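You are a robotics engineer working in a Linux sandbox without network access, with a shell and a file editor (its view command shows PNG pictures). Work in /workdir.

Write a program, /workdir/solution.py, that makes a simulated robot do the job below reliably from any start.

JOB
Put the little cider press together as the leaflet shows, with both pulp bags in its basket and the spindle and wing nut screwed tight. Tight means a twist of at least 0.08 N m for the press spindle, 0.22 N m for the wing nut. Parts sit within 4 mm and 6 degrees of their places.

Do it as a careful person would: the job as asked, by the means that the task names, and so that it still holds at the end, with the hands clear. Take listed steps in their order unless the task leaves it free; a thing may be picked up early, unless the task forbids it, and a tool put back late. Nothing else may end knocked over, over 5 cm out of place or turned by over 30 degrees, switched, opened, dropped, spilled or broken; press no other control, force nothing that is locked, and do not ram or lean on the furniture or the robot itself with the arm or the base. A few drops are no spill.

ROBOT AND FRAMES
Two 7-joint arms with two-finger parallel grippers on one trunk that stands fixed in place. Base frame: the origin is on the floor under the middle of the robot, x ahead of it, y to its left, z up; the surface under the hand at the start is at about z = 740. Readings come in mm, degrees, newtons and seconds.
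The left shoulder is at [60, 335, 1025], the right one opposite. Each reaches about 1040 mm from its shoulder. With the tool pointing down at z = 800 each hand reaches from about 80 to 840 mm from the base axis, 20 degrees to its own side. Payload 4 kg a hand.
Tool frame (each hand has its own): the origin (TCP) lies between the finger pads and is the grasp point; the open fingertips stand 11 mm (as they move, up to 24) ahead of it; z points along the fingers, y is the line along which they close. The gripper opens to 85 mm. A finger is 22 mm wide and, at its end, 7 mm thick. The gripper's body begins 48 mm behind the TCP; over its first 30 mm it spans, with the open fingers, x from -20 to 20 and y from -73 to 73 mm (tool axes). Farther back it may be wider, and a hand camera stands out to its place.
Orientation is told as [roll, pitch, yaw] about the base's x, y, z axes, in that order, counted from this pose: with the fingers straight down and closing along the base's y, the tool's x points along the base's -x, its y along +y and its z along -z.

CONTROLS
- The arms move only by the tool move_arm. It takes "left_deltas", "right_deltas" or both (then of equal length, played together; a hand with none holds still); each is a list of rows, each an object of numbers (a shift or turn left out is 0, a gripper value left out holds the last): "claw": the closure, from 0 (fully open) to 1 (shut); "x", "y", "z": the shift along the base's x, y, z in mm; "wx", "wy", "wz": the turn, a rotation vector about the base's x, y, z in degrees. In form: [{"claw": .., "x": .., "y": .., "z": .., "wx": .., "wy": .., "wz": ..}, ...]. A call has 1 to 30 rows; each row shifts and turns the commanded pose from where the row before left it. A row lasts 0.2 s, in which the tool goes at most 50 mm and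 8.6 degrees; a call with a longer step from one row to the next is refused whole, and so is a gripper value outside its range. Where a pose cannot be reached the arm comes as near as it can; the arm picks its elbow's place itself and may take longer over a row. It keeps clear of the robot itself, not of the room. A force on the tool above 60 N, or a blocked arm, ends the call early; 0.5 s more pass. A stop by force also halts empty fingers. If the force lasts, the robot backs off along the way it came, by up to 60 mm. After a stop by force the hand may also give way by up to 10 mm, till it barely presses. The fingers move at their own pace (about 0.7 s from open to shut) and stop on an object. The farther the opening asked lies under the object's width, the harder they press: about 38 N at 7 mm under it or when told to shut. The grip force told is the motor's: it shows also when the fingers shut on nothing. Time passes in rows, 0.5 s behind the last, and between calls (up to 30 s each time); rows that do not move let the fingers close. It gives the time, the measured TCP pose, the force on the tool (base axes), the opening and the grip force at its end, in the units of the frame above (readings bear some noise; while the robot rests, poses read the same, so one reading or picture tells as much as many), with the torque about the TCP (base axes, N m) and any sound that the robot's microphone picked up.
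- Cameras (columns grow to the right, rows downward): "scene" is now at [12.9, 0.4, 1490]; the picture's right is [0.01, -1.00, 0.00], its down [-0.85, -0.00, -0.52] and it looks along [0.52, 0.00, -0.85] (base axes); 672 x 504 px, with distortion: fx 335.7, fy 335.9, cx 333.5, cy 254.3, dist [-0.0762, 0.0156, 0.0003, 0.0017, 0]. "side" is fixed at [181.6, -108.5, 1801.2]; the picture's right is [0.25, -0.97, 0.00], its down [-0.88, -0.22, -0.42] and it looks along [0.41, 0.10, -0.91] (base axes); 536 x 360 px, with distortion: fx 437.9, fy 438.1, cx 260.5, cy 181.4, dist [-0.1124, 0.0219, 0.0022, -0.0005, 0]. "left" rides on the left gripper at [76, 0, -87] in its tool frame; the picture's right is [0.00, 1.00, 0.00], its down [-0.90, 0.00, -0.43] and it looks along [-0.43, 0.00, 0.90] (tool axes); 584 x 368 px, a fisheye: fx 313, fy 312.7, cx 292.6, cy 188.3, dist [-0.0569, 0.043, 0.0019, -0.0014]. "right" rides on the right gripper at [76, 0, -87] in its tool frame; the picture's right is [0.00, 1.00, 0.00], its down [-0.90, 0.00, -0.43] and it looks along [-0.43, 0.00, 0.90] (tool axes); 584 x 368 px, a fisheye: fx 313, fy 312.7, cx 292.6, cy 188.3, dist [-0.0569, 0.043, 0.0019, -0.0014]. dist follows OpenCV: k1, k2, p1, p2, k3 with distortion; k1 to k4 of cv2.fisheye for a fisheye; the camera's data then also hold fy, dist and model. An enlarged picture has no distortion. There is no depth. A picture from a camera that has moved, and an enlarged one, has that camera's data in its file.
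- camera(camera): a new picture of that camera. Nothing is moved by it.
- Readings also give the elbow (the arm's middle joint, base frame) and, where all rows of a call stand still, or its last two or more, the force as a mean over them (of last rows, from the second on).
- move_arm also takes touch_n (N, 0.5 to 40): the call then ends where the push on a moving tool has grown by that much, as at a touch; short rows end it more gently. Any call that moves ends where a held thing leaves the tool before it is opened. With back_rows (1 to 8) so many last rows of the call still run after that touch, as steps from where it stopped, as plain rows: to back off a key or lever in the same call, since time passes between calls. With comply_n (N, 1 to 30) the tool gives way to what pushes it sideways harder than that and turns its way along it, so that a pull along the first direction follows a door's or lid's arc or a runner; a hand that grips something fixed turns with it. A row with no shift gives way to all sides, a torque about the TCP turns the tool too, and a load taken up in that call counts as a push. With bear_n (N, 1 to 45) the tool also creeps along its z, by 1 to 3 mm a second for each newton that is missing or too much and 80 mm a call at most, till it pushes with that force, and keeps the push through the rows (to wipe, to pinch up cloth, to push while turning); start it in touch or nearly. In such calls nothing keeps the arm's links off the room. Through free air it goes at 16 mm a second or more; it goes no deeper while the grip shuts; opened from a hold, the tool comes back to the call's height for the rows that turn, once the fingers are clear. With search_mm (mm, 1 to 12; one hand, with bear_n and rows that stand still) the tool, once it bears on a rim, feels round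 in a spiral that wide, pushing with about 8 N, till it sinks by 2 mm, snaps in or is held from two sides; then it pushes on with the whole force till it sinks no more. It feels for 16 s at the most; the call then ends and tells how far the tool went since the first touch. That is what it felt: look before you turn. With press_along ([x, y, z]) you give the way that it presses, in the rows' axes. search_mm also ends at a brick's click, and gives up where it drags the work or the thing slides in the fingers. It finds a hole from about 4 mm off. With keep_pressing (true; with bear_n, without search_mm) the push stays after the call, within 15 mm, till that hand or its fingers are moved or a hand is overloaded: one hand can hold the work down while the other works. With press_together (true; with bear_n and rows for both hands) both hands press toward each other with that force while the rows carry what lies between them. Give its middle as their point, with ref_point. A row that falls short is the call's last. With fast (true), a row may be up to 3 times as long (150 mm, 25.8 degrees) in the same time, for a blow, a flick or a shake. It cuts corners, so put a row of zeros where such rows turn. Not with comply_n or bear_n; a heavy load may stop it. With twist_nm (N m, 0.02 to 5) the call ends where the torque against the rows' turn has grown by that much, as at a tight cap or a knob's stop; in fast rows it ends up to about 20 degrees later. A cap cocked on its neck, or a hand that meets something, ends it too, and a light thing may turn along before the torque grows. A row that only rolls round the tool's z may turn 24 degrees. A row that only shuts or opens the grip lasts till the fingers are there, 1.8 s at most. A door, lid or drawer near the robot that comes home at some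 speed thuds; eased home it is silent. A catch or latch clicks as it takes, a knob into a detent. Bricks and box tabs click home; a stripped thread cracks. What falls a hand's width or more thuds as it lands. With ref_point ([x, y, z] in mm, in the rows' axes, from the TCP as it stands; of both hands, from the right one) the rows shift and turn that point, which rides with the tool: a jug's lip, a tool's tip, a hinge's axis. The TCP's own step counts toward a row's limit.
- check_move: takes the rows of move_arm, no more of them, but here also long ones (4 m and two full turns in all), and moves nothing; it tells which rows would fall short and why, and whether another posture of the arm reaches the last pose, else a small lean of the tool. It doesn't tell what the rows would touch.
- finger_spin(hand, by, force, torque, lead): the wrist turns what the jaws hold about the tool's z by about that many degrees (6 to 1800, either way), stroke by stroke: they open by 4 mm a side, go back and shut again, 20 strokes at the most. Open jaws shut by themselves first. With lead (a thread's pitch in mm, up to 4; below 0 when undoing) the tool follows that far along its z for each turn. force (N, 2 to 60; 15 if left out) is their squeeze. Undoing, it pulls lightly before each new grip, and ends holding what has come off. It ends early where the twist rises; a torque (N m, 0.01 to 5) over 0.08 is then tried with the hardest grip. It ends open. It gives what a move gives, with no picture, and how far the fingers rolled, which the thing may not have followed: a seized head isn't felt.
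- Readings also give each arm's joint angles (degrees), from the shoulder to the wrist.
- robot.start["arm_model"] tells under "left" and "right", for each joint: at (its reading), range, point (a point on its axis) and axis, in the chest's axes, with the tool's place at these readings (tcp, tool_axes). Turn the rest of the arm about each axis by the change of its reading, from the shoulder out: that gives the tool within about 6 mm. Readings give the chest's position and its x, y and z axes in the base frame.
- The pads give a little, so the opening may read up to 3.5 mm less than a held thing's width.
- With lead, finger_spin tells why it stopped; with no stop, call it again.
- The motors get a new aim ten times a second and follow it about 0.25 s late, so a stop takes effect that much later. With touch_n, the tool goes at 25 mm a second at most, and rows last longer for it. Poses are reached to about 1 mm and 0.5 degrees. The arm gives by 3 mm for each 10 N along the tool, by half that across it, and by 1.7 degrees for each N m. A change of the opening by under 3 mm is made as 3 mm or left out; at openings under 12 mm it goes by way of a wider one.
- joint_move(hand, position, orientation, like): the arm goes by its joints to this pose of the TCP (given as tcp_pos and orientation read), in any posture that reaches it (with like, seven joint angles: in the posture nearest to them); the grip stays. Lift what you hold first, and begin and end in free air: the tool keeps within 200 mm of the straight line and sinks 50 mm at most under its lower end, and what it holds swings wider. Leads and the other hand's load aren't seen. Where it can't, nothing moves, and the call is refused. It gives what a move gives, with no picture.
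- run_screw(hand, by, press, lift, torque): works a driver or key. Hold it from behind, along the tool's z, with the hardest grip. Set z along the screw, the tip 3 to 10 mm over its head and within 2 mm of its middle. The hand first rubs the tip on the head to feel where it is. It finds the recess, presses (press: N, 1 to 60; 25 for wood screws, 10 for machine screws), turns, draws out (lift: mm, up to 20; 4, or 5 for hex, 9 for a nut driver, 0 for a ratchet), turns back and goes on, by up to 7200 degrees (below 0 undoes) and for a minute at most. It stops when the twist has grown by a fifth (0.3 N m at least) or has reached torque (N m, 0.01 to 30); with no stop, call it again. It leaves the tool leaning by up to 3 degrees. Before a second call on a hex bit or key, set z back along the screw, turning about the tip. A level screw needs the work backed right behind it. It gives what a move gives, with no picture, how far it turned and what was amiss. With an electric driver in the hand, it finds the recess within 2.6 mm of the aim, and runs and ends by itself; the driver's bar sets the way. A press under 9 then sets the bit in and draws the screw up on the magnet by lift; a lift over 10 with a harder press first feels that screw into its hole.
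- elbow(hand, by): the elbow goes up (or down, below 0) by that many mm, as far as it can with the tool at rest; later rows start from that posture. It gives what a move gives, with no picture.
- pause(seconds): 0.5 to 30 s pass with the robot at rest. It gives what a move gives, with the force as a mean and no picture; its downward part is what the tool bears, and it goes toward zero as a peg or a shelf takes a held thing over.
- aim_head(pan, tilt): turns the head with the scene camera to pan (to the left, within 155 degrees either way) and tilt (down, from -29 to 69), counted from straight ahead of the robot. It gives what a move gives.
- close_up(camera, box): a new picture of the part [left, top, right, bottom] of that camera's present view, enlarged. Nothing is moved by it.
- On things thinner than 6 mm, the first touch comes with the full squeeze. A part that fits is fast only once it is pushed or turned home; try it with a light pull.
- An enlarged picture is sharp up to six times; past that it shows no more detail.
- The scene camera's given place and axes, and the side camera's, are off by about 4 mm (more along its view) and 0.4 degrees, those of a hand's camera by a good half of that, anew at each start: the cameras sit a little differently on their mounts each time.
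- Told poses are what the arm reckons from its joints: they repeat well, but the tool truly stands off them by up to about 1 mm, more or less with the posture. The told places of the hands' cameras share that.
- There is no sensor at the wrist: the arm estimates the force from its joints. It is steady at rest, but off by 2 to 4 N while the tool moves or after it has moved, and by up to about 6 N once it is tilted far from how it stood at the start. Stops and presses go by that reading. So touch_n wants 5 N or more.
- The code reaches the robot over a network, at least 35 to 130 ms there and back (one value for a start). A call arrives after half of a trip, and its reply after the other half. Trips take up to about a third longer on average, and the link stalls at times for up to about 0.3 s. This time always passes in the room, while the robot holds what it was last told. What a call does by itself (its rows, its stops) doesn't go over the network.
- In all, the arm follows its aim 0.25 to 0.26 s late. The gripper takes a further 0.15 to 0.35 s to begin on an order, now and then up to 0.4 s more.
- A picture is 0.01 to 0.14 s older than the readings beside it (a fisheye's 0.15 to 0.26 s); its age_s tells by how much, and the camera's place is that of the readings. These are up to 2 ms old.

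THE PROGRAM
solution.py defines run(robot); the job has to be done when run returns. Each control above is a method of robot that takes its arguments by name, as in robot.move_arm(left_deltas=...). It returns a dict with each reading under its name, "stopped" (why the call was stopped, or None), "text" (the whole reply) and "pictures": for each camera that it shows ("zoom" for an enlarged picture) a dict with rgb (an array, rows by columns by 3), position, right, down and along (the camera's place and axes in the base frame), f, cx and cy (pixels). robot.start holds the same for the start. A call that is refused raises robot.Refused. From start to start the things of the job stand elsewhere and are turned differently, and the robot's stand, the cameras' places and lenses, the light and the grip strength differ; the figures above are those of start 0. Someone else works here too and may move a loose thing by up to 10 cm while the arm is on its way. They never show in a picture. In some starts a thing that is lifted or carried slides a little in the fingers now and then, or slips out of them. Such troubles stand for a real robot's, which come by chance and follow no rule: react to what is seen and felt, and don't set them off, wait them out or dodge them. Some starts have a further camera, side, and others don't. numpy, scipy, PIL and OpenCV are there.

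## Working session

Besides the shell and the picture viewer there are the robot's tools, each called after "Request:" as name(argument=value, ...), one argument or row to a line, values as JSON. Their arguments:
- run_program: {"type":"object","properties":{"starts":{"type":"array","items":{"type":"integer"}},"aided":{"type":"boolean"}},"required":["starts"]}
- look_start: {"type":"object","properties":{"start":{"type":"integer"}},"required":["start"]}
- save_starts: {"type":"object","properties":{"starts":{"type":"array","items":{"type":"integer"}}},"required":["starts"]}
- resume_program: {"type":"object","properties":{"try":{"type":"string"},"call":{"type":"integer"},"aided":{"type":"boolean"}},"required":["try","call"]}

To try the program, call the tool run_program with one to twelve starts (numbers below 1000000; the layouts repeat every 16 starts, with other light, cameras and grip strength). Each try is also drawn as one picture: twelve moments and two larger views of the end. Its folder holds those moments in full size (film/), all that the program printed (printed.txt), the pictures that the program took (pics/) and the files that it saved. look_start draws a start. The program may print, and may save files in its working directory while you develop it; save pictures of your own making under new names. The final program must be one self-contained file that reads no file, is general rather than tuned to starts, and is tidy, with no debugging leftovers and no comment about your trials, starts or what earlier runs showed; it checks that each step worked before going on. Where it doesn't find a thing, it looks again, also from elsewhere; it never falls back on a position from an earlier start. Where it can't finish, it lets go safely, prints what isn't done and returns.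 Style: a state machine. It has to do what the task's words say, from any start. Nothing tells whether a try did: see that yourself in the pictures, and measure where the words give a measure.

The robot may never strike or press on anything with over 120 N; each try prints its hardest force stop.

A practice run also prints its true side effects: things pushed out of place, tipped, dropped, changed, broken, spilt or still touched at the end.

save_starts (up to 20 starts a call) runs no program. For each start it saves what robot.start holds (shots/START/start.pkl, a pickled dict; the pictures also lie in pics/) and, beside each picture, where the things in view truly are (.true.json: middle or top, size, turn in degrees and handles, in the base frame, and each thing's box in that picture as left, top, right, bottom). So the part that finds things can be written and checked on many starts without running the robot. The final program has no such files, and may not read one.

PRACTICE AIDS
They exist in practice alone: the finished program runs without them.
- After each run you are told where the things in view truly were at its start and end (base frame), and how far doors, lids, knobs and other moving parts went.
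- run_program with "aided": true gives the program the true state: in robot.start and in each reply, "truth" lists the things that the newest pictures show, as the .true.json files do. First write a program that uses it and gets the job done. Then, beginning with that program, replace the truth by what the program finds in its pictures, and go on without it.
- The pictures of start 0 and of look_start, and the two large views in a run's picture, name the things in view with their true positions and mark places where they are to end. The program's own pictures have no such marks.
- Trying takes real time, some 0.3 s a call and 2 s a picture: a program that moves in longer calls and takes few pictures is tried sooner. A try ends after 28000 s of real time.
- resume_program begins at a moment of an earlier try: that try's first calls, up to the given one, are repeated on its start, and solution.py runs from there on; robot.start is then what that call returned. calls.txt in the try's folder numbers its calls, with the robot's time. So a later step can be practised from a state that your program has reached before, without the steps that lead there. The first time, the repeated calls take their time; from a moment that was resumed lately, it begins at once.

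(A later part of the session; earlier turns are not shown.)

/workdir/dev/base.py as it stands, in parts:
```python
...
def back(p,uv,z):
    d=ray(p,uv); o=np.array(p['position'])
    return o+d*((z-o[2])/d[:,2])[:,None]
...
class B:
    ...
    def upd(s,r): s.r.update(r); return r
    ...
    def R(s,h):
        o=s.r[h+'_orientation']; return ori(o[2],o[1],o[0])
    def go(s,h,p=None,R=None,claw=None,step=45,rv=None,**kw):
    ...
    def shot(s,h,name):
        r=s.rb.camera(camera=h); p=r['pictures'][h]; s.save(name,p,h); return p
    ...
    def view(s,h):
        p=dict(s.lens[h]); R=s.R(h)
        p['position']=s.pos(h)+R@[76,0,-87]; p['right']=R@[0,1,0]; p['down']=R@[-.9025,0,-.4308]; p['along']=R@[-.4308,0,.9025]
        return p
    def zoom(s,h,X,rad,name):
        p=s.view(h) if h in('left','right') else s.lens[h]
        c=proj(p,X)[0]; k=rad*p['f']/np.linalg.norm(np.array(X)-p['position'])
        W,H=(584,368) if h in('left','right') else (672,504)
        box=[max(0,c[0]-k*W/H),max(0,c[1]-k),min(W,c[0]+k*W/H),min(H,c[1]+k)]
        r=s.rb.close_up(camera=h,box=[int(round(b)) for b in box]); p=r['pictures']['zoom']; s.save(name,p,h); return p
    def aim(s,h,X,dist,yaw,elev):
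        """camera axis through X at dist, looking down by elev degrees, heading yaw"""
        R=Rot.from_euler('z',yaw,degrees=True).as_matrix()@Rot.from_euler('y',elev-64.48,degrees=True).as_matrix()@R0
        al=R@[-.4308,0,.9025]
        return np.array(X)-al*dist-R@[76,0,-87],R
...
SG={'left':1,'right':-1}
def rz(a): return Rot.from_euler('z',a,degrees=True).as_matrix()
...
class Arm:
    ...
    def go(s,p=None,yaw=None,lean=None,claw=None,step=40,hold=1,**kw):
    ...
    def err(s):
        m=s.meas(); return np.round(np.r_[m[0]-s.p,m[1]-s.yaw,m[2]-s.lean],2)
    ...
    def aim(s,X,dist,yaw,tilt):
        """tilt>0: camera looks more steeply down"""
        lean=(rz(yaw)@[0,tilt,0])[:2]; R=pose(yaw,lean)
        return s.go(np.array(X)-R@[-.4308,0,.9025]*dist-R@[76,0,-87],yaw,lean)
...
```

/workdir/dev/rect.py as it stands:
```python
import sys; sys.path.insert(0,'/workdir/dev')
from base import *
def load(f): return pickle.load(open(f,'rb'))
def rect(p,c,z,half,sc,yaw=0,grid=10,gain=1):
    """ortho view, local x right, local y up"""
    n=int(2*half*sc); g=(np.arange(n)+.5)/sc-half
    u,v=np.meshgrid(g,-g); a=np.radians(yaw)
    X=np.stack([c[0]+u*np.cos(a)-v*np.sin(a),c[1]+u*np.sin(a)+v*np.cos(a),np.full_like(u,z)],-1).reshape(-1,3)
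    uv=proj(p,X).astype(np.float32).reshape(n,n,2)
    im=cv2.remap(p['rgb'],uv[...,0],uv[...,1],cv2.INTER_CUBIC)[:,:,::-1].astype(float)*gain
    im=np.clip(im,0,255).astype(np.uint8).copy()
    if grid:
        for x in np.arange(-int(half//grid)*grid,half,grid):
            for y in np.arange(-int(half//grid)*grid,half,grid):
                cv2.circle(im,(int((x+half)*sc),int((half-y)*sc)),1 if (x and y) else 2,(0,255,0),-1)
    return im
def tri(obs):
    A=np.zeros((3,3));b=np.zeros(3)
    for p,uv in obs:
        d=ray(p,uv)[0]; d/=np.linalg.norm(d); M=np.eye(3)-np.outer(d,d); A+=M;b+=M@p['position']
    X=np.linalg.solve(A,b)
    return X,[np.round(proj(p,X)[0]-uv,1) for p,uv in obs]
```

View /tmp/b.png

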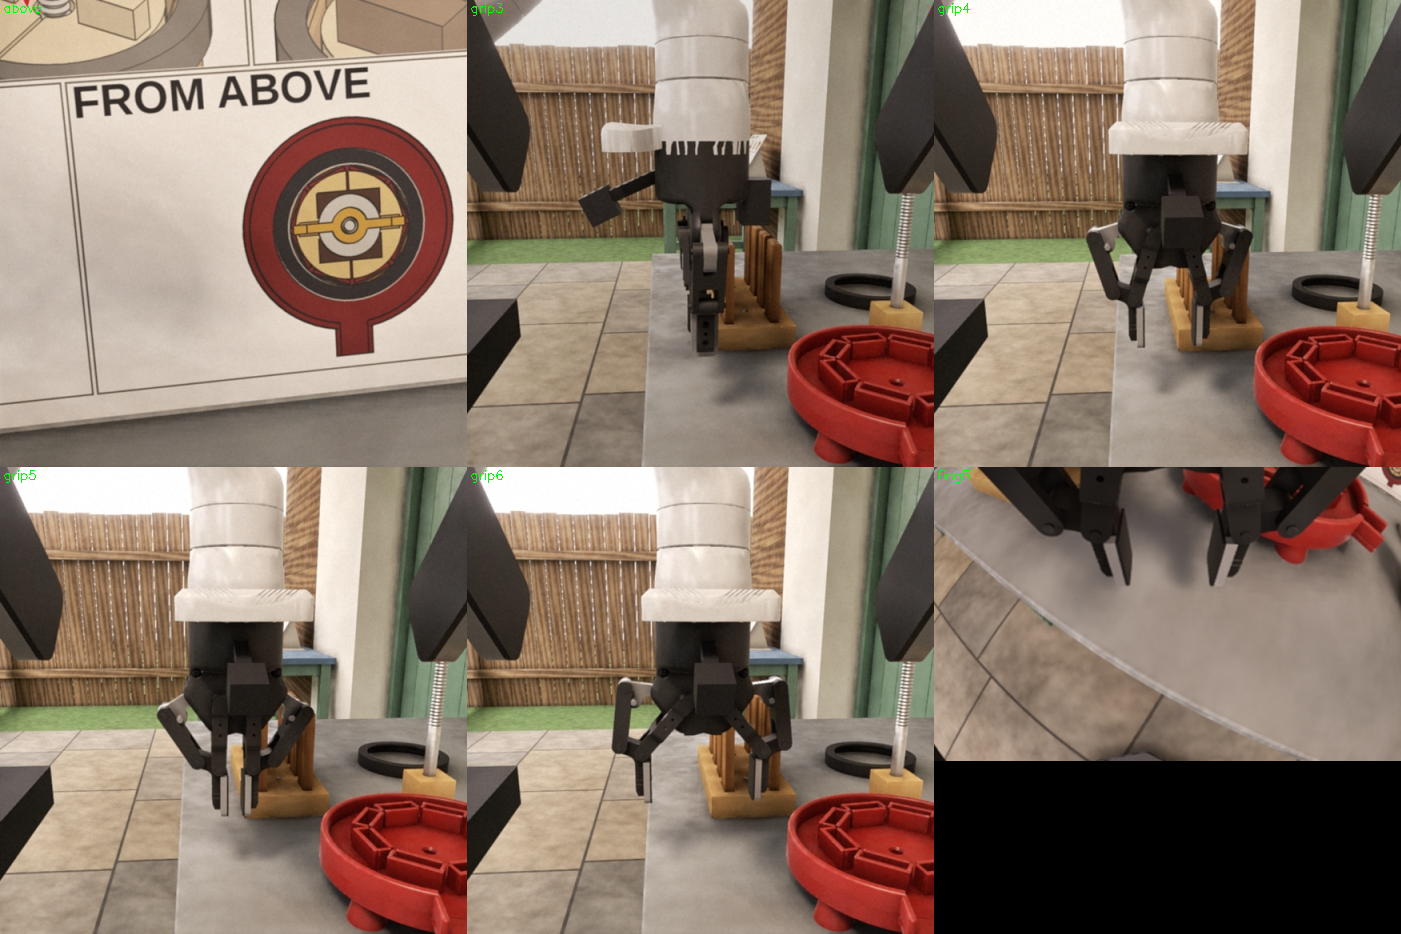

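```bash
cd /workdir/runs/005_start8; python3 -c "
import sys; sys.path.insert(0,'/workdir/dev')
from rect import *
ims=[rect(load(f'calL{k}.pkl'),(588,103),794,75,4.5,-16+22.5,gain=1.6,grid=0) for k in (3,7)]
cv2.imwrite('/tmp/a.png',np.hstack(ims))
p=load('above.pkl'); im=p['rgb'][::-1,::-1]
# homography from pan ellipse: affine normalisation only
m=((im[...,0].astype(int)-im[...,1]>45)&(im[...,1]<70)).astype(np.uint8)
c=max(cv2.findContours(m,0,1)[0],key=len)[:,0]; c=c[c[:,1]<385]
e=cv2.fitEllipse(c); print(e)
a=np.radians(e[2]); Rm=np.array([[np.cos(a),-np.sin(a)],[np.sin(a),np.cos(a)]]); A=Rm@np.diag([e[1][0]/188,e[1][1]/188])@Rm.T
sc=8; M=np.c_[A/sc,np.array(e[0])-A@[55,55]]
o=cv2.warpAffine(im[:,:,::-1].copy(),M,(880,880),flags=cv2.WARP_INVERSE_MAP|cv2.INTER_CUBIC)
g=cv2.cvtColor(o,cv2.COLOR_BGR2GRAY).astype(float)
for x in (-18,18):
    col=g[:,int((55+x)*sc)-4:int((55+x)*sc)+4].mean(1); d=np.abs(np.gradient(cv2.GaussianBlur(col[:,None],(0,0),2)[:,0]))
    print(x,[round(i/sc-55,1) for i in range(1,879) if d[i]>3 and d[i]>=d[i-1] and d[i]>d[i+1]])
for y in (-30,30,-12):
    col=g[int((55+y)*sc)-4:int((55+y)*sc)+4].mean(0); d=np.abs(np.gradient(cv2.GaussianBlur(col[:,None],(0,0),2)[:,0]))
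    print('y',y,[round(i/sc-55,1) for i in range(1,879) if d[i]>3 and d[i]>=d[i-1] and d[i]>d[i+1]])
"
```

```text
((434.8601379394531, 278.72802734375), (254.49009704589844, 265.76983642578125), 34.06959915161133)
-18 [-50.8, -48.8, -42.5, -28.9, -18.1, -1.6, -0.2, 6.5, 8.0, 21.6, 35.1, 45.5, 54.0]
18 [-51.8, -50.1, -43.4, -31.1, -20.2, -4.1, -2.6, 4.1, 5.6, 24.2, 32.5, 46.4]
y -30 [-44.6, -42.8, -35.4, -2.5, 0.5, 28.2, 37.4, 45.4, 47.4]
y 30 [-47.2, -45.2, -37.9, -26.0, 31.9, 40.0]
y -12 [-53.1, -51.0, -45.2, -29.0, -22.9, -8.0, -5.2, 7.9, 10.9, 25.2, 29.2, 47.1]
```

View /tmp/a.png

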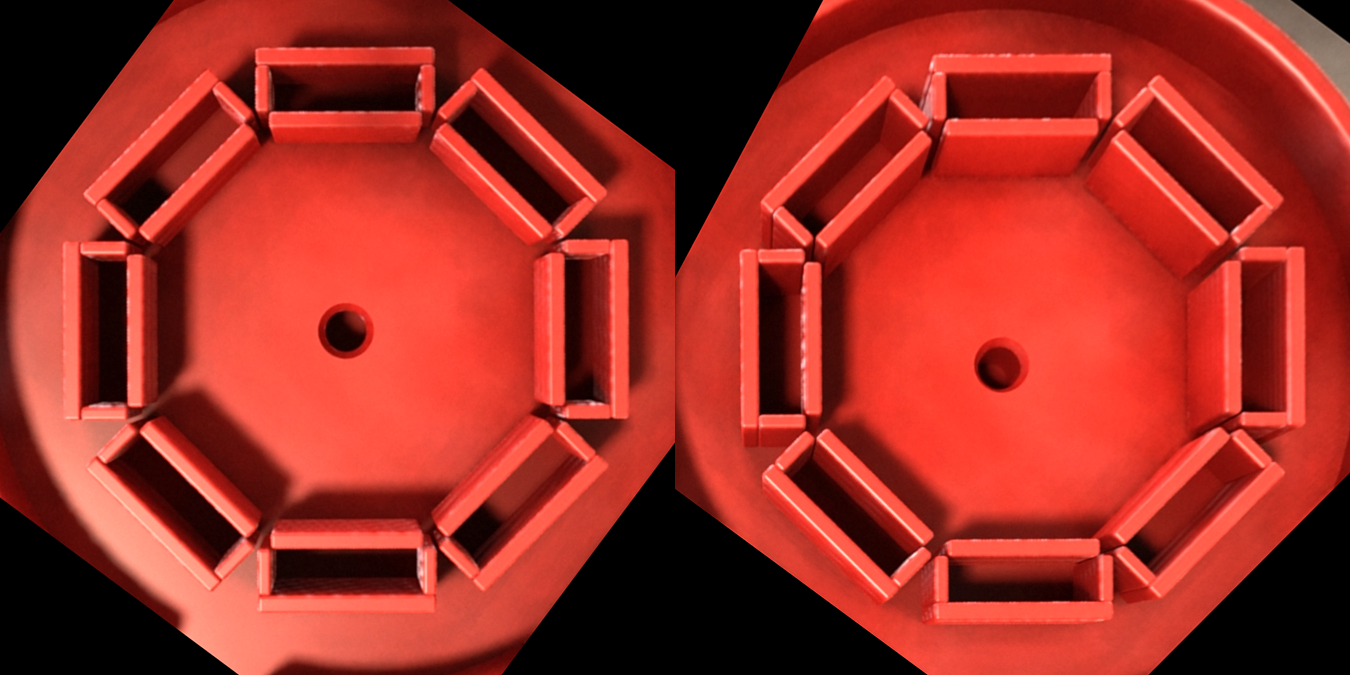

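```bash
mkdir -p /workdir/src; cd /workdir; cat > src/a_geom.py <<'E'
"""Puts the little cider press together as its leaflet shows.

Lengths are in mm, angles in degrees, forces in N. Places are in the robot's base frame.
"""
import itertools

import cv2
import numpy as np
from scipy.optimize import least_squares
from scipy.spatial.transform import Rotation

# ---------------------------------------------------------------- geometry

UP = np.array([0.0, 0.0, 1.0])


def vec(*values):
    return np.array(values, float)


def norm(v):
    return float(np.linalg.norm(v))


def unit(v):
    v = np.asarray(v, float)
    return v / np.maximum(np.linalg.norm(v, axis=-1, keepdims=True), 1e-9)


def turn(rotation_vector):
    return Rotation.from_rotvec(rotation_vector, degrees=True).as_matrix()


def turn_vector(matrix):
    return Rotation.from_matrix(matrix).as_rotvec(degrees=True)


def turn_z(angle):
    c, s = np.cos(np.radians(angle)), np.sin(np.radians(angle))
    return np.array([[c, -s, 0], [s, c, 0], [0, 0, 1]])


def heading(angle):
    return turn_z(angle)[:, 0]


def bearing(v):
    return float(np.degrees(np.arctan2(v[1], v[0])))


def wrap(angle, period=360):
    return (angle + period / 2) % period - period / 2


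def angle_between(a, b):
    return float(np.degrees(np.arccos(np.clip(unit(a) @ unit(b), -1, 1))))


def flat(v):
    return vec(v[0], v[1], 0)


def swing(a, b):
    """The shortest rotation, as a vector, that takes direction a to direction b."""
    return unit(np.cross(a, b)) * angle_between(a, b)


class Pose:
    """A rigid frame: origin p and axes R."""

    def __init__(self, p=(0, 0, 0), R=np.eye(3)):
        self.p, self.R = np.array(p, float), np.array(R, float)

    @staticmethod
    def at(x=0, y=0, z=0, yaw=0):
        return Pose((x, y, z), turn_z(yaw))

    def __mul__(self, other):
        return Pose(self(other.p), self.R @ other.R)

    def __call__(self, points):
        return np.asarray(points, float) @ self.R.T + self.p

    def inverse(self):
        return Pose(-self.p @ self.R, self.R.T)

    def shifted(self, by):
        return Pose(self.p + by, self.R)

    def nudged(self, step):
        """Shifted by step[:3] and turned about its origin by step[3:], both in its own axes."""
        return self * Pose(step[:3], turn(step[3:]))

    @property
    def yaw(self):
        return bearing(turn(swing(self.R[:, 2], UP)) @ self.R[:, 0])

    @property
    def tilt(self):
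        return angle_between(self.R[:, 2], UP)


def rectangle(x0, x1, y0, y1):
    return np.array([[x0, y0], [x1, y0], [x1, y1], [x0, y1]], float)


def arc(radius, start, end, count):
    a = np.radians(np.linspace(start, end, count))
    return radius * np.c_[np.cos(a), np.sin(a)]


def circle(radius, count=48):
    return arc(radius, 0, 360, count + 1)[:-1]


def turned(outline, angle):
    return outline @ turn_z(angle)[:2, :2].T


class Prism:
    """A convex outline drawn out from z0 to z1; a hole or a bare line hides nothing."""

    def __init__(self, outline, z0, z1, step=3.0, hole=False, solid=True, foot=True):
        self.outline, self.z0, self.z1 = np.array(outline, float), z0, z1
        self.solid, self.foot, self.step = solid and not hole, foot and not hole, step
        sides = np.roll(self.outline, -1, 0) - self.outline
        lengths = np.linalg.norm(sides, axis=1)
        self.normals = unit(sides[:, ::-1] * [1, -1]) * (-1 if hole else 1)
        ends = np.cumsum(lengths)
        along = np.arange(step / 2, ends[-1], step)
        self.side = np.searchsorted(ends, along)
        share = 1 - (ends[self.side] - along) / lengths[self.side]
        self.rim = self.outline[self.side] + sides[self.side] * share[:, None]
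        self.planes = np.vstack([np.c_[self.normals, np.zeros(len(sides)), (self.normals * self.outline).sum(1)],
                                 [0, 0, 1, z1], [0, 0, -1, -z0]])

    def contour(self, eye):
        """Rows of point, tangent and outward direction along the outline that the eye sees."""
        faces = ((eye[:2] - self.outline) * self.normals).sum(1) > 0
        rows = []
        for z, up in [(self.z1, 1)] + [(self.z0, -1)] * self.foot:
            use = faces[self.side] != (up * (eye[2] - z) > 0)
            n, one = self.normals[self.side[use]], np.ones(use.sum())
            rows.append(np.c_[self.rim[use], z * one, -n[:, 1], n[:, 0], 0 * one, n, up * one])
        if self.foot:
            z = np.arange(self.z0 + self.step, self.z1 - self.step / 2, self.step)
            for i in np.flatnonzero(faces != np.roll(faces, 1)):
                row = np.tile(np.r_[self.outline[i], 0, UP, self.normals[i] + self.normals[i - 1], 0], (len(z), 1))
                row[:, 2] = z
                rows.append(row)
        return np.vstack(rows)

    def hides(self, points, eye, margin=-0.4):
        depth = points @ self.planes[:, :3].T - self.planes[:, 3] - margin
        rate = (eye - points) @ self.planes[:, :3].T
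        t = -depth / np.where(np.abs(rate) < 1e-9, 1e-9, rate)
        return np.where(rate < 0, t, 0).max(1).clip(0) < np.where(rate >= 0, t, 1).min(1).clip(None, 1)

    def distance(self, points):
        """Roughly how far the points lie outside."""
        depth = points @ self.planes[:, :3].T - self.planes[:, 3]
        return np.hypot(depth[:, :-2].max(1).clip(0), depth[:, -2:].max(1).clip(0))


def hidden(bodies, points, eye, margin=-0.4):
    """Which points lie behind one of the bodies, each a pair of prisms and pose."""
    mask = np.zeros(len(points), bool)
    for prisms, pose in bodies:
        back = pose.inverse()
        local, local_eye = back(points), back(eye)
        for prism in prisms:
            if prism.solid:
                mask |= prism.hides(local, local_eye, margin)
    return mask


def contour(prisms, pose, eye):
    """The visible outline of a shape in its own frame: points, tangents, outward directions."""
    local_eye = pose.inverse()(eye)
    rows = np.vstack([prism.contour(local_eye) for prism in prisms])
    rows = rows[~hidden([(prisms, Pose())], rows[:, :3], local_eye)]
    return rows[:, :3], rows[:, 3:6], rows[:, 6:]

E
cat > src/b_vision.py <<'E'

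# ---------------------------------------------------------------- pictures

NO_MOUNT_ERROR = np.zeros(6)


class View:
    """A picture with its camera. The frame's axes are the picture's right, down and depth."""

    def __init__(self, picture, mount=NO_MOUNT_ERROR, screens=()):
        axes = np.array([picture["right"], picture["down"], picture["along"]], float).T
        self.told = Pose(picture["position"], Rotation.from_matrix(axes).as_matrix())
        self.frame = self.told.nudged(mount)
        self.focal = vec(picture["f"], picture.get("fy", picture["f"]))
        self.middle = vec(picture["cx"], picture["cy"])
        self.model, self.dist = picture.get("model"), picture.get("dist")
        self.rgb = np.asarray(picture["rgb"])
        self.size = vec(self.rgb.shape[1], self.rgb.shape[0])
        self.screens = list(screens)
        self.cache = {}

    @property
    def eye(self):
        return self.frame.p

    def project(self, points, frame=None):
        frame = frame or self.frame
        local = (np.asarray(points, float) - frame.p) @ frame.R
        xy = local[..., :2] / np.maximum(local[..., 2:], 1e-3)
        r = np.linalg.norm(xy, axis=-1, keepdims=True) + 1e-9
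        if self.model == "fisheye":
            a = np.arctan(r)
            xy = xy / r * a * (1 + sum(k * a ** (2 * i + 2) for i, k in enumerate(self.dist)))
        elif self.model:
            k1, k2, p1, p2, k3 = self.dist
            x, y, r = xy[..., :1], xy[..., 1:], r.clip(0, 1.8)
            xy = xy * (1 + k1 * r ** 2 + k2 * r ** 4 + k3 * r ** 6) + np.concatenate(
                [2 * p1 * x * y + p2 * (r * r + 2 * x * x), p1 * (r * r + 2 * y * y) + 2 * p2 * x * y], -1)
        return xy * self.focal + self.middle

    def on_level(self, pixels, z):
        """Where the rays of an enlarged picture's pixels meet the height z."""
        xy = (np.asarray(pixels, float) - self.middle) / self.focal
        rays = np.concatenate([xy, np.ones_like(xy[..., :1])], -1) @ self.frame.R.T
        return self.eye + rays * ((z - self.eye[2]) / rays[..., 2:])

    def pixels_per_mm(self, point):
        return self.focal[0] / max((point - self.eye) @ self.frame.R[:, 2], 1)

    def inside(self, pixels, margin=2):
        return ((pixels >= margin) & (pixels <= self.size - 1 - margin)).all(-1)

    def shows(self, points):
        return self.inside(self.project(points)) & ~hidden(self.screens, points, self.eye, 1.5)

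    def tones(self):
        """Lightness, warmth and redness, on a scale that shade and exposure only shift."""
        if "tones" not in self.cache:
            smooth = cv2.GaussianBlur(self.rgb.astype(np.float32), (0, 0), 1.0)
            r, g, b = np.moveaxis(np.log(smooth + 12), 2, 0)
            self.cache["tones"] = np.dstack([0.4 * r + 0.45 * g + 0.15 * b, r - b, r - g])
        return self.cache["tones"]


def sample(image, pixels):
    """The image's values at an array of pixels whose last axis holds column and row."""
    points = pixels.reshape(-1, 2).astype(np.float32)
    padded = np.zeros((-(-max(len(points), 1) // 1024) * 1024, 2), np.float32)
    padded[:len(points)] = points
    values = cv2.remap(image, padded.reshape(-1, 1024, 2), None, cv2.INTER_LINEAR, borderMode=cv2.BORDER_REPLICATE)
    return values.reshape(len(padded), -1)[:len(points)].reshape(pixels.shape[:-1] + image.shape[2:])


def edge_normals(view, pose, points, tangents, outward):
    """The pixels of outline points and the directions out of the shape there."""
    pixels = view.project(pose(points))
    normals = unit((view.project(pose(points + tangents)) - pixels)[:, ::-1] * [1, -1])
    side = ((view.project(pose(points + 0.5 * outward)) - pixels) * normals).sum(1)
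    return pixels, normals * np.where(side < 0, -1, 1)[:, None]


def edge_strength(slope, contrast):
    """How much a change of tones on the way out of a shape looks like its edge."""
    if contrast is None:
        return np.linalg.norm(slope * vec(1, 1.3, 1.3), axis=-1)
    return (-slope @ contrast).clip(0)


class Edges:
    """The edges that a view shows near the outline of a shape, within reach mm."""

    def __init__(self, view, prisms, pose, reach, contrast=None, floor=0.012):
        points, tangents, outward = contour(prisms, pose, view.eye)
        self.count = len(points)
        use = view.shows(pose(points))
        points, tangents, outward = points[use], tangents[use], outward[use]
        self.view, self.in_view = view, len(points)
        self.scale = view.pixels_per_mm(pose(points.mean(0)) if len(points) else pose.p)
        pixels, normals = edge_normals(view, pose, points, tangents, outward)
        span = max(reach * self.scale, 2.0)
        offsets = np.arange(-np.ceil(span) - 1, np.ceil(span) + 1.1, 0.5)
        lines = pixels[:, None] + normals[:, None] * offsets[:, None]
        beside = normals[:, None, ::-1] * [1, -1]
        profile = sum(sample(view.tones(), lines + k * beside) for k in (-3, -1.5, 0, 1.5, 3)) / 5
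        strength = edge_strength(np.gradient(profile, 0.5, axis=1), contrast)
        before, here, after = strength[:, :-2], strength[:, 1:-1], strength[:, 2:]
        peaks = (here >= before) & (here > after) & (here > floor)
        best = (peaks * np.sqrt(here) * np.exp(-0.7 * (offsets[1:-1] / span) ** 2)).argmax(1)
        rows = np.arange(len(points))
        a, b, c, found = before[rows, best], here[rows, best], after[rows, best], peaks[rows, best]
        shift = offsets[best + 1] + 0.25 * (a - c) / np.minimum(a - 2 * b + c, -1e-9)
        self.points, self.normals = points[found], normals[found]
        self.pixels = (pixels + normals * shift[:, None])[found]
        self.weights = np.sqrt(np.minimum(b[found] / (4 * floor), 1))

    def misses(self, pose, frame=None):
        """How far the shape's outline lies beside the edges, in mm."""
        return ((self.view.project(pose(self.points), frame) - self.pixels) * self.normals).sum(1) / self.scale


def solve(misses, spreads, softness):
    """The step that makes the misses small. A spread is how far that part of the step may well go."""
    spreads = np.asarray(spreads, float)
    free = np.flatnonzero(spreads > 0)

    def whole(x):
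        step = np.zeros(len(spreads))
        step[free] = x
        return step

    def cost(x):
        m = misses(whole(x)) / softness
        return np.r_[np.sign(m) * np.sqrt(np.log1p(m * m)), x / spreads[free]]

    return whole(least_squares(cost, np.zeros(len(free)), diff_step=None, x_scale=spreads[free], max_nfev=12).x)


ON_LEVEL = (20, 20, 0, 0, 0, 20)


def fit(views, prisms, pose, spreads=ON_LEVEL, reaches=(5, 3, 1.5, 0.8), contrast=None):
    """Lays a shape's outline on the edges in the views. Gives the pose and the share of it that is met."""
    start, step = pose, np.zeros(6)
    for reach in reaches:
        found = [Edges(view, prisms, pose, reach, contrast) for view in views]
        if sum(len(edges.points) for edges in found) < 8:
            return pose, 0.0
        step = solve(lambda s: np.concatenate([e.misses(start.nudged(s)) * e.weights for e in found]),
                     spreads, reach / 3)
        pose = start.nudged(step)
    met = sum((e.weights * (np.abs(e.misses(pose)) < max(0.7, 1 / e.scale))).sum() for e in found)
    return pose, met / max(sum(e.in_view for e in found), 0.4 * sum(e.count for e in found))

E
cat > dev/vis.py <<'E'
import sys,pickle,glob
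for f in sorted(glob.glob('/workdir/src/[a-e]_*.py')): exec(compile(open(f).read(),f,'exec'))
def load(f): return pickle.load(open(f,'rb'))
def draw(view,prisms,pose,im=None,col=(0,255,0),sc=1):
    if im is None: im=cv2.resize(view.rgb[:,:,::-1],None,fx=sc,fy=sc,interpolation=cv2.INTER_CUBIC).copy()
    P,_,_=contour(prisms,pose,view.eye); P=pose(P); P=P[view.shows(P)]
    for u in view.project(P): cv2.circle(im,tuple(np.round(((u+.5)*sc-.5)*16).astype(int)),14,col,-1,cv2.LINE_AA,4)
    return im
def ps(p): return '(%.1f %.1f %.1f yaw %.1f tilt %.1f)'%(*p.p,p.yaw,p.tilt)
E
cat > dev/t1.py <<'E'
exec(open('/workdir/dev/vis.py').read())
def sockets(r0=45.6,r1=48.7,r2=59.3,r3=62.5,w=17.3,W=19.7,z=54):
    out=[]
    for k in range(8):
        a=22.5+45*k
        out+=[Prism(turned(rectangle(r2,r3,-W,W),a),36,z,2.5,foot=False),Prism(turned(rectangle(r0,r1,-w+.5,w-.5),a),36,z,2.5,foot=False),
              Prism(turned(rectangle(r1,r2,w,W),a),36,z,2.5,foot=False),Prism(turned(rectangle(r1,r2,-W,-w),a),36,z,2.5,foot=False)]
    return out
d='/workdir/runs/005_start8/'
RED=vec(1,0,0.5)
for h,n in (('L',8),('R',6)):
    pics=[load(d+f'cal{h}{i}.pkl') for i in range(n)]
    S=sockets(); poses=[]
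    for p in pics:
        v=View(p); pose,q=fit([v],S,Pose.at(588,103,740,-16),reaches=(5,4,3,1.5,.8),contrast=RED,spreads=(20,20,10,0,0,10)); print(ps(pose),round(q,2)); poses.append(pose)
    E=[Edges(View(p),S,po,.8,RED) for p,po in zip(pics,poses)]
    P0=Pose.at(588,103,740,-16)
    for zs in (0,20):
        def mis(s): return np.concatenate([e.misses(P0.nudged(s[6:12]),e.view.told.nudged(s[:6]))*e.weights for e in E])
        s=solve(mis,[5,5,5,1,1,1,20,20,zs,0,0,10],3); 
        s=s+solve(lambda t:mis(s+t),[5,5,5,1,1,1,20,20,zs,0,0,10],.3)
        print(h,np.round(s[:6],2),ps(P0.nudged(s[6:12])),np.median(np.abs(mis(s))))
        for p in pics:
            v=View(p,s[:6]); pose,q=fit([v],S,P0.nudged(s[6:12]),reaches=(1.5,.8),contrast=RED); print('   ',ps(pose),round(q,2))
    # per edge class residual
    res={}
    for p in pics:
        v=View(p,s[:6]); pose,q=fit([v],S,P0.nudged(s[6:12]),reaches=(1.5,.8),contrast=RED); e=Edges(v,S,pose,1.,RED)
        for P,m in zip(e.points,e.misses(pose)):
            a=22.5+45*round((bearing(P)-22.5)/45); x,y,_=turn_z(-a)@P
            key=('x',round(x,1)) if min(abs(x-r) for r in(45.6,48.7,59.3,62.5))<.01 else ('y',round(abs(y),1))
            res.setdefault(key,[]).append(-m)
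    print({k:(len(v),round(np.median(v),2)) for k,v in sorted(res.items())})
E
python3 dev/t1.py
```

```text
(589.6 103.2 740.2 yaw -15.8 tilt 0.0) 0.97
(590.0 103.7 740.6 yaw -15.7 tilt 0.0) 0.89
(589.9 105.5 740.0 yaw -15.7 tilt 0.0) 0.98
(589.7 105.0 740.8 yaw -15.8 tilt 0.0) 0.96
(588.3 105.6 739.9 yaw -15.8 tilt 0.0) 0.84
(588.1 103.9 740.0 yaw -15.8 tilt 0.0) 0.97
(587.7 104.5 740.2 yaw -15.8 tilt 0.0) 0.98
(590.7 104.0 739.4 yaw -15.8 tilt 0.0) 0.93
L [-0.67 -1.21  0.43 -0.27  0.41 -1.14] (589.3 104.4 740.0 yaw -14.5 tilt 0.0) 0.24635334455221852
    (589.6 104.4 740.0 yaw -14.5 tilt 0.0) 0.98
    (589.2 104.5 740.0 yaw -14.5 tilt 0.0) 0.98
    (589.3 104.5 740.0 yaw -14.5 tilt 0.0) 0.98
    (589.2 104.0 740.0 yaw -14.7 tilt 0.0) 0.97
    (589.3 105.1 740.0 yaw -14.6 tilt 0.0) 0.82
    (589.4 104.2 740.0 yaw -14.5 tilt 0.0) 0.98
    (589.2 104.6 740.0 yaw -14.5 tilt 0.0) 0.98
    (589.6 104.1 740.0 yaw -14.5 tilt 0.0) 0.93
L [-0.6  -1.28  0.24 -0.31  0.4  -1.13] (589.3 104.4 740.2 yaw -14.6 tilt 0.0) 0.24094550853926408
    (589.5 104.4 740.2 yaw -14.5 tilt 0.0) 0.98
    (589.2 104.5 740.2 yaw -14.6 tilt 0.0) 0.98
    (589.3 104.5 740.2 yaw -14.5 tilt 0.0) 0.98
    (589.1 104.1 740.2 yaw -14.7 tilt 0.0) 0.97
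    (589.3 105.1 740.2 yaw -14.6 tilt 0.0) 0.82
    (589.4 104.2 740.2 yaw -14.5 tilt 0.0) 0.98
    (589.1 104.7 740.2 yaw -14.5 tilt 0.0) 0.98
    (589.6 104.1 740.2 yaw -14.5 tilt 0.0) 0.93
{('x', np.float64(45.6)): (247, np.float64(0.3)), ('x', np.float64(48.7)): (666, np.float64(-0.08)), ('x', np.float64(59.3)): (362, np.float64(0.05)), ('x', np.float64(62.5)): (767, np.float64(0.15)), ('y', np.float64(16.8)): (82, np.float64(0.0)), ('y', np.float64(17.3)): (184, np.float64(0.17)), ('y', np.float64(19.7)): (409, np.float64(-0.04))}
(580.5 105.8 750.4 yaw -15.9 tilt 0.0) 0.92
(585.3 109.8 753.0 yaw -15.9 tilt 0.0) 0.85
(592.1 108.3 753.9 yaw -15.8 tilt 0.0) 0.94
(589.7 107.0 754.0 yaw -15.8 tilt 0.0) 0.96
(592.0 100.9 753.0 yaw -15.8 tilt 0.0) 0.88
(586.5 96.3 750.7 yaw -15.8 tilt 0.0) 0.94
R [-0.57  1.26 13.85 -0.09  0.35 -0.84] (588.7 105.4 740.0 yaw -15.0 tilt 0.0) 0.21810056215190712
    (588.5 105.3 740.0 yaw -14.9 tilt 0.0) 0.97
    (588.6 105.6 740.0 yaw -15.0 tilt 0.0) 0.86
    (588.9 105.4 740.0 yaw -15.0 tilt 0.0) 0.97
    (588.5 105.5 740.0 yaw -15.0 tilt 0.0) 0.97
    (588.7 105.0 740.0 yaw -14.9 tilt 0.0) 0.88
    (588.9 105.8 740.0 yaw -14.9 tilt 0.0) 0.95
R [-0.88  0.78 13.05 -0.27  0.42 -1.17] (588.6 105.4 740.9 yaw -14.6 tilt 0.0) 0.20985413773218406
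    (588.4 105.3 740.9 yaw -14.6 tilt 0.0) 0.97
    (588.6 105.5 740.9 yaw -14.7 tilt 0.0) 0.86
    (588.8 105.3 740.9 yaw -14.7 tilt 0.0) 0.97
    (588.3 105.4 740.9 yaw -14.7 tilt 0.0) 0.96
    (588.7 105.1 740.9 yaw -14.6 tilt 0.0) 0.89
    (588.8 105.6 740.9 yaw -14.5 tilt 0.0) 0.93
{('x', np.float64(45.6)): (143, np.float64(0.65)), ('x', np.float64(48.7)): (551, np.float64(-0.09)), ('x', np.float64(59.3)): (163, np.float64(-0.33)), ('x', np.float64(62.5)): (681, np.float64(0.13)), ('y', np.float64(16.8)): (60, np.float64(0.08)), ('y', np.float64(17.3)): (144, np.float64(0.48)), ('y', np.float64(19.7)): (299, np.float64(0.05))}
```

```bash
cd /workdir; cat > dev/e3.py <<'E'
def run(robot):
    b=B(robot); L=Arm(b,'left'); R=Arm(b,'right')
    t=[t for t in robot.start['truth'] if 'pan' in t['name']][0]
    pan=np.array(t['centre'])+rz(t['yaw'])@[0,12,23]; print(pan,t['yaw'])
    park={'left':([350,470,1080],60),'right':([350,-470,1080],-60)}
    for A,O in ((L,R),(R,L)):
        O.go(*park[O.h],[0,0]); sg=SG[A.h]
        for i,(yaw,tilt,d,off) in enumerate([(40,0,190,0),(40,0,350,0),(40,0,280,90),(40,0,280,-90),(140,15,240,0),(220,20,200,0),(220,20,330,0),(300,0,260,0)]):
            A.aim(pan+rz(sg*yaw)@[0,off,0],d,sg*yaw,tilt); print(A.err())
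            b.zoom(A.h,pan,45,'cal%s%d'%(A.h[0].upper(),i))
        A.go(A.p+[0,0,100]); A.go(*park[A.h],[0,0])
    b.upd(robot.aim_head(pan=0,tilt=52)); print(b.r['text'][-300:], b.r['pictures'].keys())
    p=b.shot('scene','scene'); b.lens['scene']={k:v for k,v in p.items() if k!='rgb'}
    for i,X in enumerate([[570,400,760],[570,100,760],[570,-250,760]]): b.zoom('scene',X,200,'tile%d'%i)
    b.zoom('scene',pan,80,'span')
E
cat dev/base.py dev/e3.py > solution.py
```

```text
(no output)
```

Request:
run_program(
  starts=[8,4,13],
  aided=true,
)

```text
start 8: the program ran to its end; ended at 64 s after 46 calls; force stops 0; side effects: none; picture: runs/006_start8/film.png
truly, at the start (base frame, mm): cider press pan middle [585.0, 92.0, 767.0], turned -16.0 degrees; oak stave middle [465.0, 435.0, 805.0], turned -90.0 degrees; oak stave middle [465.0, 385.0, 805.0], turned -90.0 degrees; oak stave middle [465.0, 335.0, 805.0], turned -90.0 degrees; oak stave middle [465.0, 285.0, 805.0], turned -90.0 degrees; oak stave middle [520.0, 435.0, 805.0], turned -90.0 degrees; oak stave middle [520.0, 385.0, 805.0], turned -90.0 degrees; oak stave middle [520.0, 335.0, 805.0], turned -90.0 degrees; oak stave middle [520.0, 285.0, 805.0], turned -90.0 degrees; basket hoop middle [712.0, 432.0, 749.0], turned -67.0 degrees; pulp bag middle [547.0, -92.0, 792.0], turned 107.0 degrees; half round board middle [609.0, -274.0, 753.0], turned -80.0 degrees; pressing block middle [564.0, -185.0, 752.0], turned -55.0 degrees; pulp bag middle [463.0, -268.0, 792.0], turned -55.0 degrees; half round board middle [471.0, -170.0, 753.0], turned -90.0 degrees; pressing block middle [450.0, -392.0, 752.0], turned -169.0 degrees
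truly, at the end (base frame, mm): cider press pan middle [585.0, 92.0, 767.0], turned -16.0 degrees; oak stave middle [465.0, 435.0, 805.0], turned -90.0 degrees; oak stave middle [465.0, 385.0, 805.0], turned -90.0 degrees; oak stave middle [465.0, 335.0, 805.0], turned -90.0 degrees; oak stave middle [465.0, 285.0, 805.0], turned -90.0 degrees; oak stave middle [520.0, 435.0, 805.0], turned -90.0 degrees; oak stave middle [520.0, 385.0, 805.0], turned -90.0 degrees; oak stave middle [520.0, 335.0, 805.0], turned -90.0 degrees; oak stave middle [520.0, 285.0, 805.0], turned -90.0 degrees; basket hoop middle [712.0, 432.0, 749.0], turned -67.0 degrees; pulp bag middle [547.0, -92.0, 792.0], turned 107.0 degrees; half round board middle [609.0, -274.0, 753.0], turned -80.0 degrees; pressing block middle [564.0, -185.0, 752.0], turned -55.0 degrees; pulp bag middle [463.0, -268.0, 792.0], turned -55.0 degrees; half round board middle [471.0, -170.0, 753.0], turned -90.0 degrees; pressing block middle [450.0, -392.0, 752.0], turned -169.0 degrees
[588.30764827 103.53514035 790.        ] -16.0
[-0.32  0.53 -0.08  0.1  -0.21  0.09]
[-1.12 -0.37  1.02  0.   -0.22 -0.05]
[-0.87 -0.2   0.3   0.1  -0.22 -0.05]
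[-0.67 -0.31 -0.6  -0.1   0.01  0.14]
[ 0.12  0.81  0.03 -0.01 -0.21 -0.09]
[-0.12  0.08  0.16 -0.12 -0.23  0.07]
[-0.8   0.55  0.86 -0.2  -0.05 -0.04]
[ 0.3   0.68  0.55 -0.1  -0.17 -0.1 ]
[ 0.08  0.4  -0.18  0.1  -0.15  0.13]
[-1.32 -0.4  -1.38  0.1   0.32 -0.4 ]
  resync None
[0. 0. 0. 0. 0. 0.]
[ 0.43 -0.07  1.2   0.    0.06  0.08]
[ 0.92 -1.58  0.13  0.04  0.3   0.12]
[ 0.38 -1.45  0.16 -0.04 -0.28 -0.02]
[ 0.3  -1.02  0.66  0.1  -0.04 -0.1 ]
[ 1.1  -1.65  1.05 -0.   -0.01 -0.22]
rque: [0.04, -0.28, -0.13]
right_opening: 85.2
right_finger_force: 0.1
right_joint angles: [-84.6, 42.4, -110.5, 96.7, 39.8, 98.3, 94.8]
right_elbow: [73.2, -609.0, 1339.0]
chest position: [-0.1, 0.0, 1024.8]
chest axes: [[1.0, 0.0, 0.0], [0.0, 1.0, 0.0], [0.0, 0.0, 1.0]]
head pan, tilt: [0.1, 52.1] dict_keys([])

start 4: the program ran to its end; ended at 71 s after 47 calls; force stops 0; side effects: none; picture: runs/006_start4/film.png
truly, at the start (base frame, mm): cider press pan middle [517.0, 124.0, 767.0], turned -175.0 degrees; oak stave middle [366.0, 435.0, 805.0], turned -90.0 degrees; oak stave middle [366.0, 385.0, 805.0], turned -90.0 degrees; oak stave middle [366.0, 335.0, 805.0], turned -90.0 degrees; oak stave middle [366.0, 285.0, 805.0], turned -90.0 degrees; oak stave middle [421.0, 435.0, 805.0], turned -90.0 degrees; oak stave middle [421.0, 385.0, 805.0], turned -90.0 degrees; oak stave middle [421.0, 335.0, 805.0], turned -90.0 degrees; oak stave middle [421.0, 285.0, 805.0], turned -90.0 degrees; basket hoop middle [641.0, 461.0, 749.0], turned 65.0 degrees; pulp bag middle [536.0, -80.0, 792.0], turned -20.0 degrees; half round board middle [339.0, -59.0, 753.0], turned -92.0 degrees; pressing block middle [365.0, 34.0, 752.0], turned 87.0 degrees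; pulp bag middle [629.0, -382.0, 792.0], turned -69.0 degrees; half round board middle [357.0, -177.0, 753.0], turned -92.0 degrees; pressing block middle [491.0, -371.0, 752.0], turned -5.0 degrees
truly, at the end (base frame, mm): cider press pan middle [517.0, 124.0, 767.0], turned -175.0 degrees; oak stave middle [366.0, 435.0, 805.0], turned -90.0 degrees; oak stave middle [366.0, 385.0, 805.0], turned -90.0 degrees; oak stave middle [366.0, 335.0, 805.0], turned -90.0 degrees; oak stave middle [366.0, 285.0, 805.0], turned -90.0 degrees; oak stave middle [421.0, 435.0, 805.0], turned -90.0 degrees; oak stave middle [421.0, 385.0, 805.0], turned -90.0 degrees; oak stave middle [421.0, 335.0, 805.0], turned -90.0 degrees; oak stave middle [421.0, 285.0, 805.0], turned -90.0 degrees; basket hoop middle [641.0, 461.0, 749.0], turned 65.0 degrees; pulp bag middle [536.0, -80.0, 792.0], turned -20.0 degrees; half round board middle [339.0, -59.0, 753.0], turned -92.0 degrees; pressing block middle [365.0, 34.0, 752.0], turned 87.0 degrees; pulp bag middle [629.0, -382.0, 792.0], turned -69.0 degrees; half round board middle [357.0, -177.0, 753.0], turned -92.0 degrees; pressing block middle [491.0, -371.0, 752.0], turned -5.0 degrees
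[518.04586891 112.04566362 790.        ] -175.0
[ 1.04 -2.18  2.52  0.1   0.22  0.05]
[ 0.64 -1.48  2.52  0.2   0.22  0.05]
[ 1.09 -1.41  2.3   0.2   0.14 -0.01]
[ 0.39 -2.12  2.1   0.2   0.29  0.12]
[ 1.48 -1.1   1.63  0.09 -0.12 -0.03]
[ 0.94 -1.83  1.96  0.    0.    0.  ]
[ 0.76 -1.16  2.66 -0.1  -0.03 -0.02]
[ 1.16 -1.23  2.25  0.    0.21  0.24]
[-0.56  0.89 -0.38  0.    0.08 -0.06]
[-1.26  0.89 -0.48  0.1   0.01 -0.14]
  resync None
[0. 0. 0. 0. 0. 0.]
[-0.21 -0.29 -0.8   0.1   0.08 -0.06]
[ 0.48 -0.89 -0.87  0.11  0.16  0.01]
[-0.26 -0.16 -0.84 -0.1  -0.09 -0.05]
[ 0.16 -0.93  0.26 -0.08  0.05 -0.04]
[ 0.26 -0.76  0.25 -0.1  -0.26  0.15]
rist_torque: [0.1, 0.11, 0.04]
right_opening: 85.3
right_finger_force: 0.0
right_joint angles: [27.6, 0.9, 55.8, 99.8, -1.0, 79.7, 148.3]
right_elbow: [73.9, -332.2, 1445.0]
chest position: [0.1, 0.0, 1024.9]
chest axes: [[1.0, 0.0, 0.0], [0.0, 1.0, 0.0], [0.0, 0.0, 1.0]]
head pan, tilt: [0.0, 52.0] dict_keys([])

start 13: the program ran to its end; ended at 63 s after 46 calls; force stops 0; side effects: none; picture: runs/006_start13/film.png
truly, at the start (base frame, mm): cider press pan middle [568.0, 43.0, 767.0], turned -89.0 degrees; oak stave middle [466.0, 385.0, 805.0], turned -90.0 degrees; oak stave middle [466.0, 335.0, 805.0], turned -90.0 degrees; oak stave middle [466.0, 285.0, 805.0], turned -90.0 degrees; oak stave middle [466.0, 235.0, 805.0], turned -90.0 degrees; oak stave middle [521.0, 385.0, 805.0], turned -90.0 degrees; oak stave middle [521.0, 335.0, 805.0], turned -90.0 degrees; oak stave middle [521.0, 285.0, 805.0], turned -90.0 degrees; oak stave middle [521.0, 235.0, 805.0], turned -90.0 degrees; basket hoop middle [679.0, 418.0, 749.0], turned 20.0 degrees; pulp bag middle [560.0, -149.0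, 792.0], turned 156.0 degrees; half round board middle [420.0, -23.0, 753.0], turned -180.0 degrees; pressing block middle [490.0, -121.0, 752.0], turned -106.0 degrees; pulp bag middle [641.0, -229.0, 792.0], turned 179.0 degrees; half round board middle [402.0, 96.0, 753.0], turned 175.0 degrees; pressing block middle [738.0, -293.0, 752.0], turned -33.0 degrees
truly, at the end (base frame, mm): cider press pan middle [568.0, 43.0, 767.0], turned -89.0 degrees; oak stave middle [466.0, 385.0, 805.0], turned -90.0 degrees; oak stave middle [466.0, 335.0, 805.0], turned -90.0 degrees; oak stave middle [466.0, 285.0, 805.0], turned -90.0 degrees; oak stave middle [466.0, 235.0, 805.0], turned -90.0 degrees; oak stave middle [521.0, 385.0, 805.0], turned -90.0 degrees; oak stave middle [521.0, 335.0, 805.0], turned -90.0 degrees; oak stave middle [521.0, 285.0, 805.0], turned -90.0 degrees; oak stave middle [521.0, 235.0, 805.0], turned -90.0 degrees; basket hoop middle [679.0, 418.0, 749.0], turned 20.0 degrees; pulp bag middle [560.0, -149.0, 792.0], turned 156.0 degrees; half round board middle [420.0, -23.0, 753.0], turned -180.0 degrees; pressing block middle [490.0, -121.0, 752.0], turned -106.0 degrees; pulp bag middle [641.0, -229.0, 792.0], turned 179.0 degrees; half round board middle [402.0, 96.0, 753.0], turned 175.0 degrees; pressing block middle [738.0, -293.0, 752.0], turned -33.0 degrees
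[579.99817234  43.20942888 790.        ] -89.0
[-0.62 -0.15 -0.38  0.2  -0.14  0.01]
[-0.21 -0.64  0.52  0.2  -0.15 -0.13]
[-0.96  0.33  0.6   0.2  -0.22 -0.05]
[-0.07 -0.58 -0.6   0.2  -0.14  0.01]
[ 0.23 -0.06 -0.07  0.09 -0.12 -0.03]
[-0.21  0.11  0.56  0.07 -0.26  0.04]
[-0.09  0.98  0.56 -0.05 -0.36 -0.04]
[ 0.11  0.41  1.05  0.1  -0.12 -0.19]
[-0.42 -0.07 -0.08 -0.1  -0.29  0.12]
[-1.11 -0.08  1.33 -0.   -0.13 -0.15]
  resync None
[0. 0. 0. 0. 0. 0.]
[-0.06 -0.25  1.2  -0.1   0.09 -0.21]
[ 1.03 -0.46 -0.47  0.2   0.04  0.03]
[ 0.59 -0.63  0.76  0.04  0.03 -0.28]
[ 0.41 -0.89  0.96  0.12 -0.02 -0.24]
[ 1.41 -0.23  1.75 -0.1   0.    0.  ]
_torque: [0.11, 0.47, -0.09]
right_opening: 85.2
right_finger_force: 0.1
right_joint angles: [-5.1, 1.3, 22.0, 98.9, -0.7, 80.0, 147.1]
right_elbow: [71.1, -337.1, 1445.0]
chest position: [-0.1, -0.3, 1024.6]
chest axes: [[1.0, 0.0, 0.0], [0.0, 1.0, 0.0], [0.0, 0.0, 1.0]]
head pan, tilt: [0.1, 52.1] dict_keys([])
```

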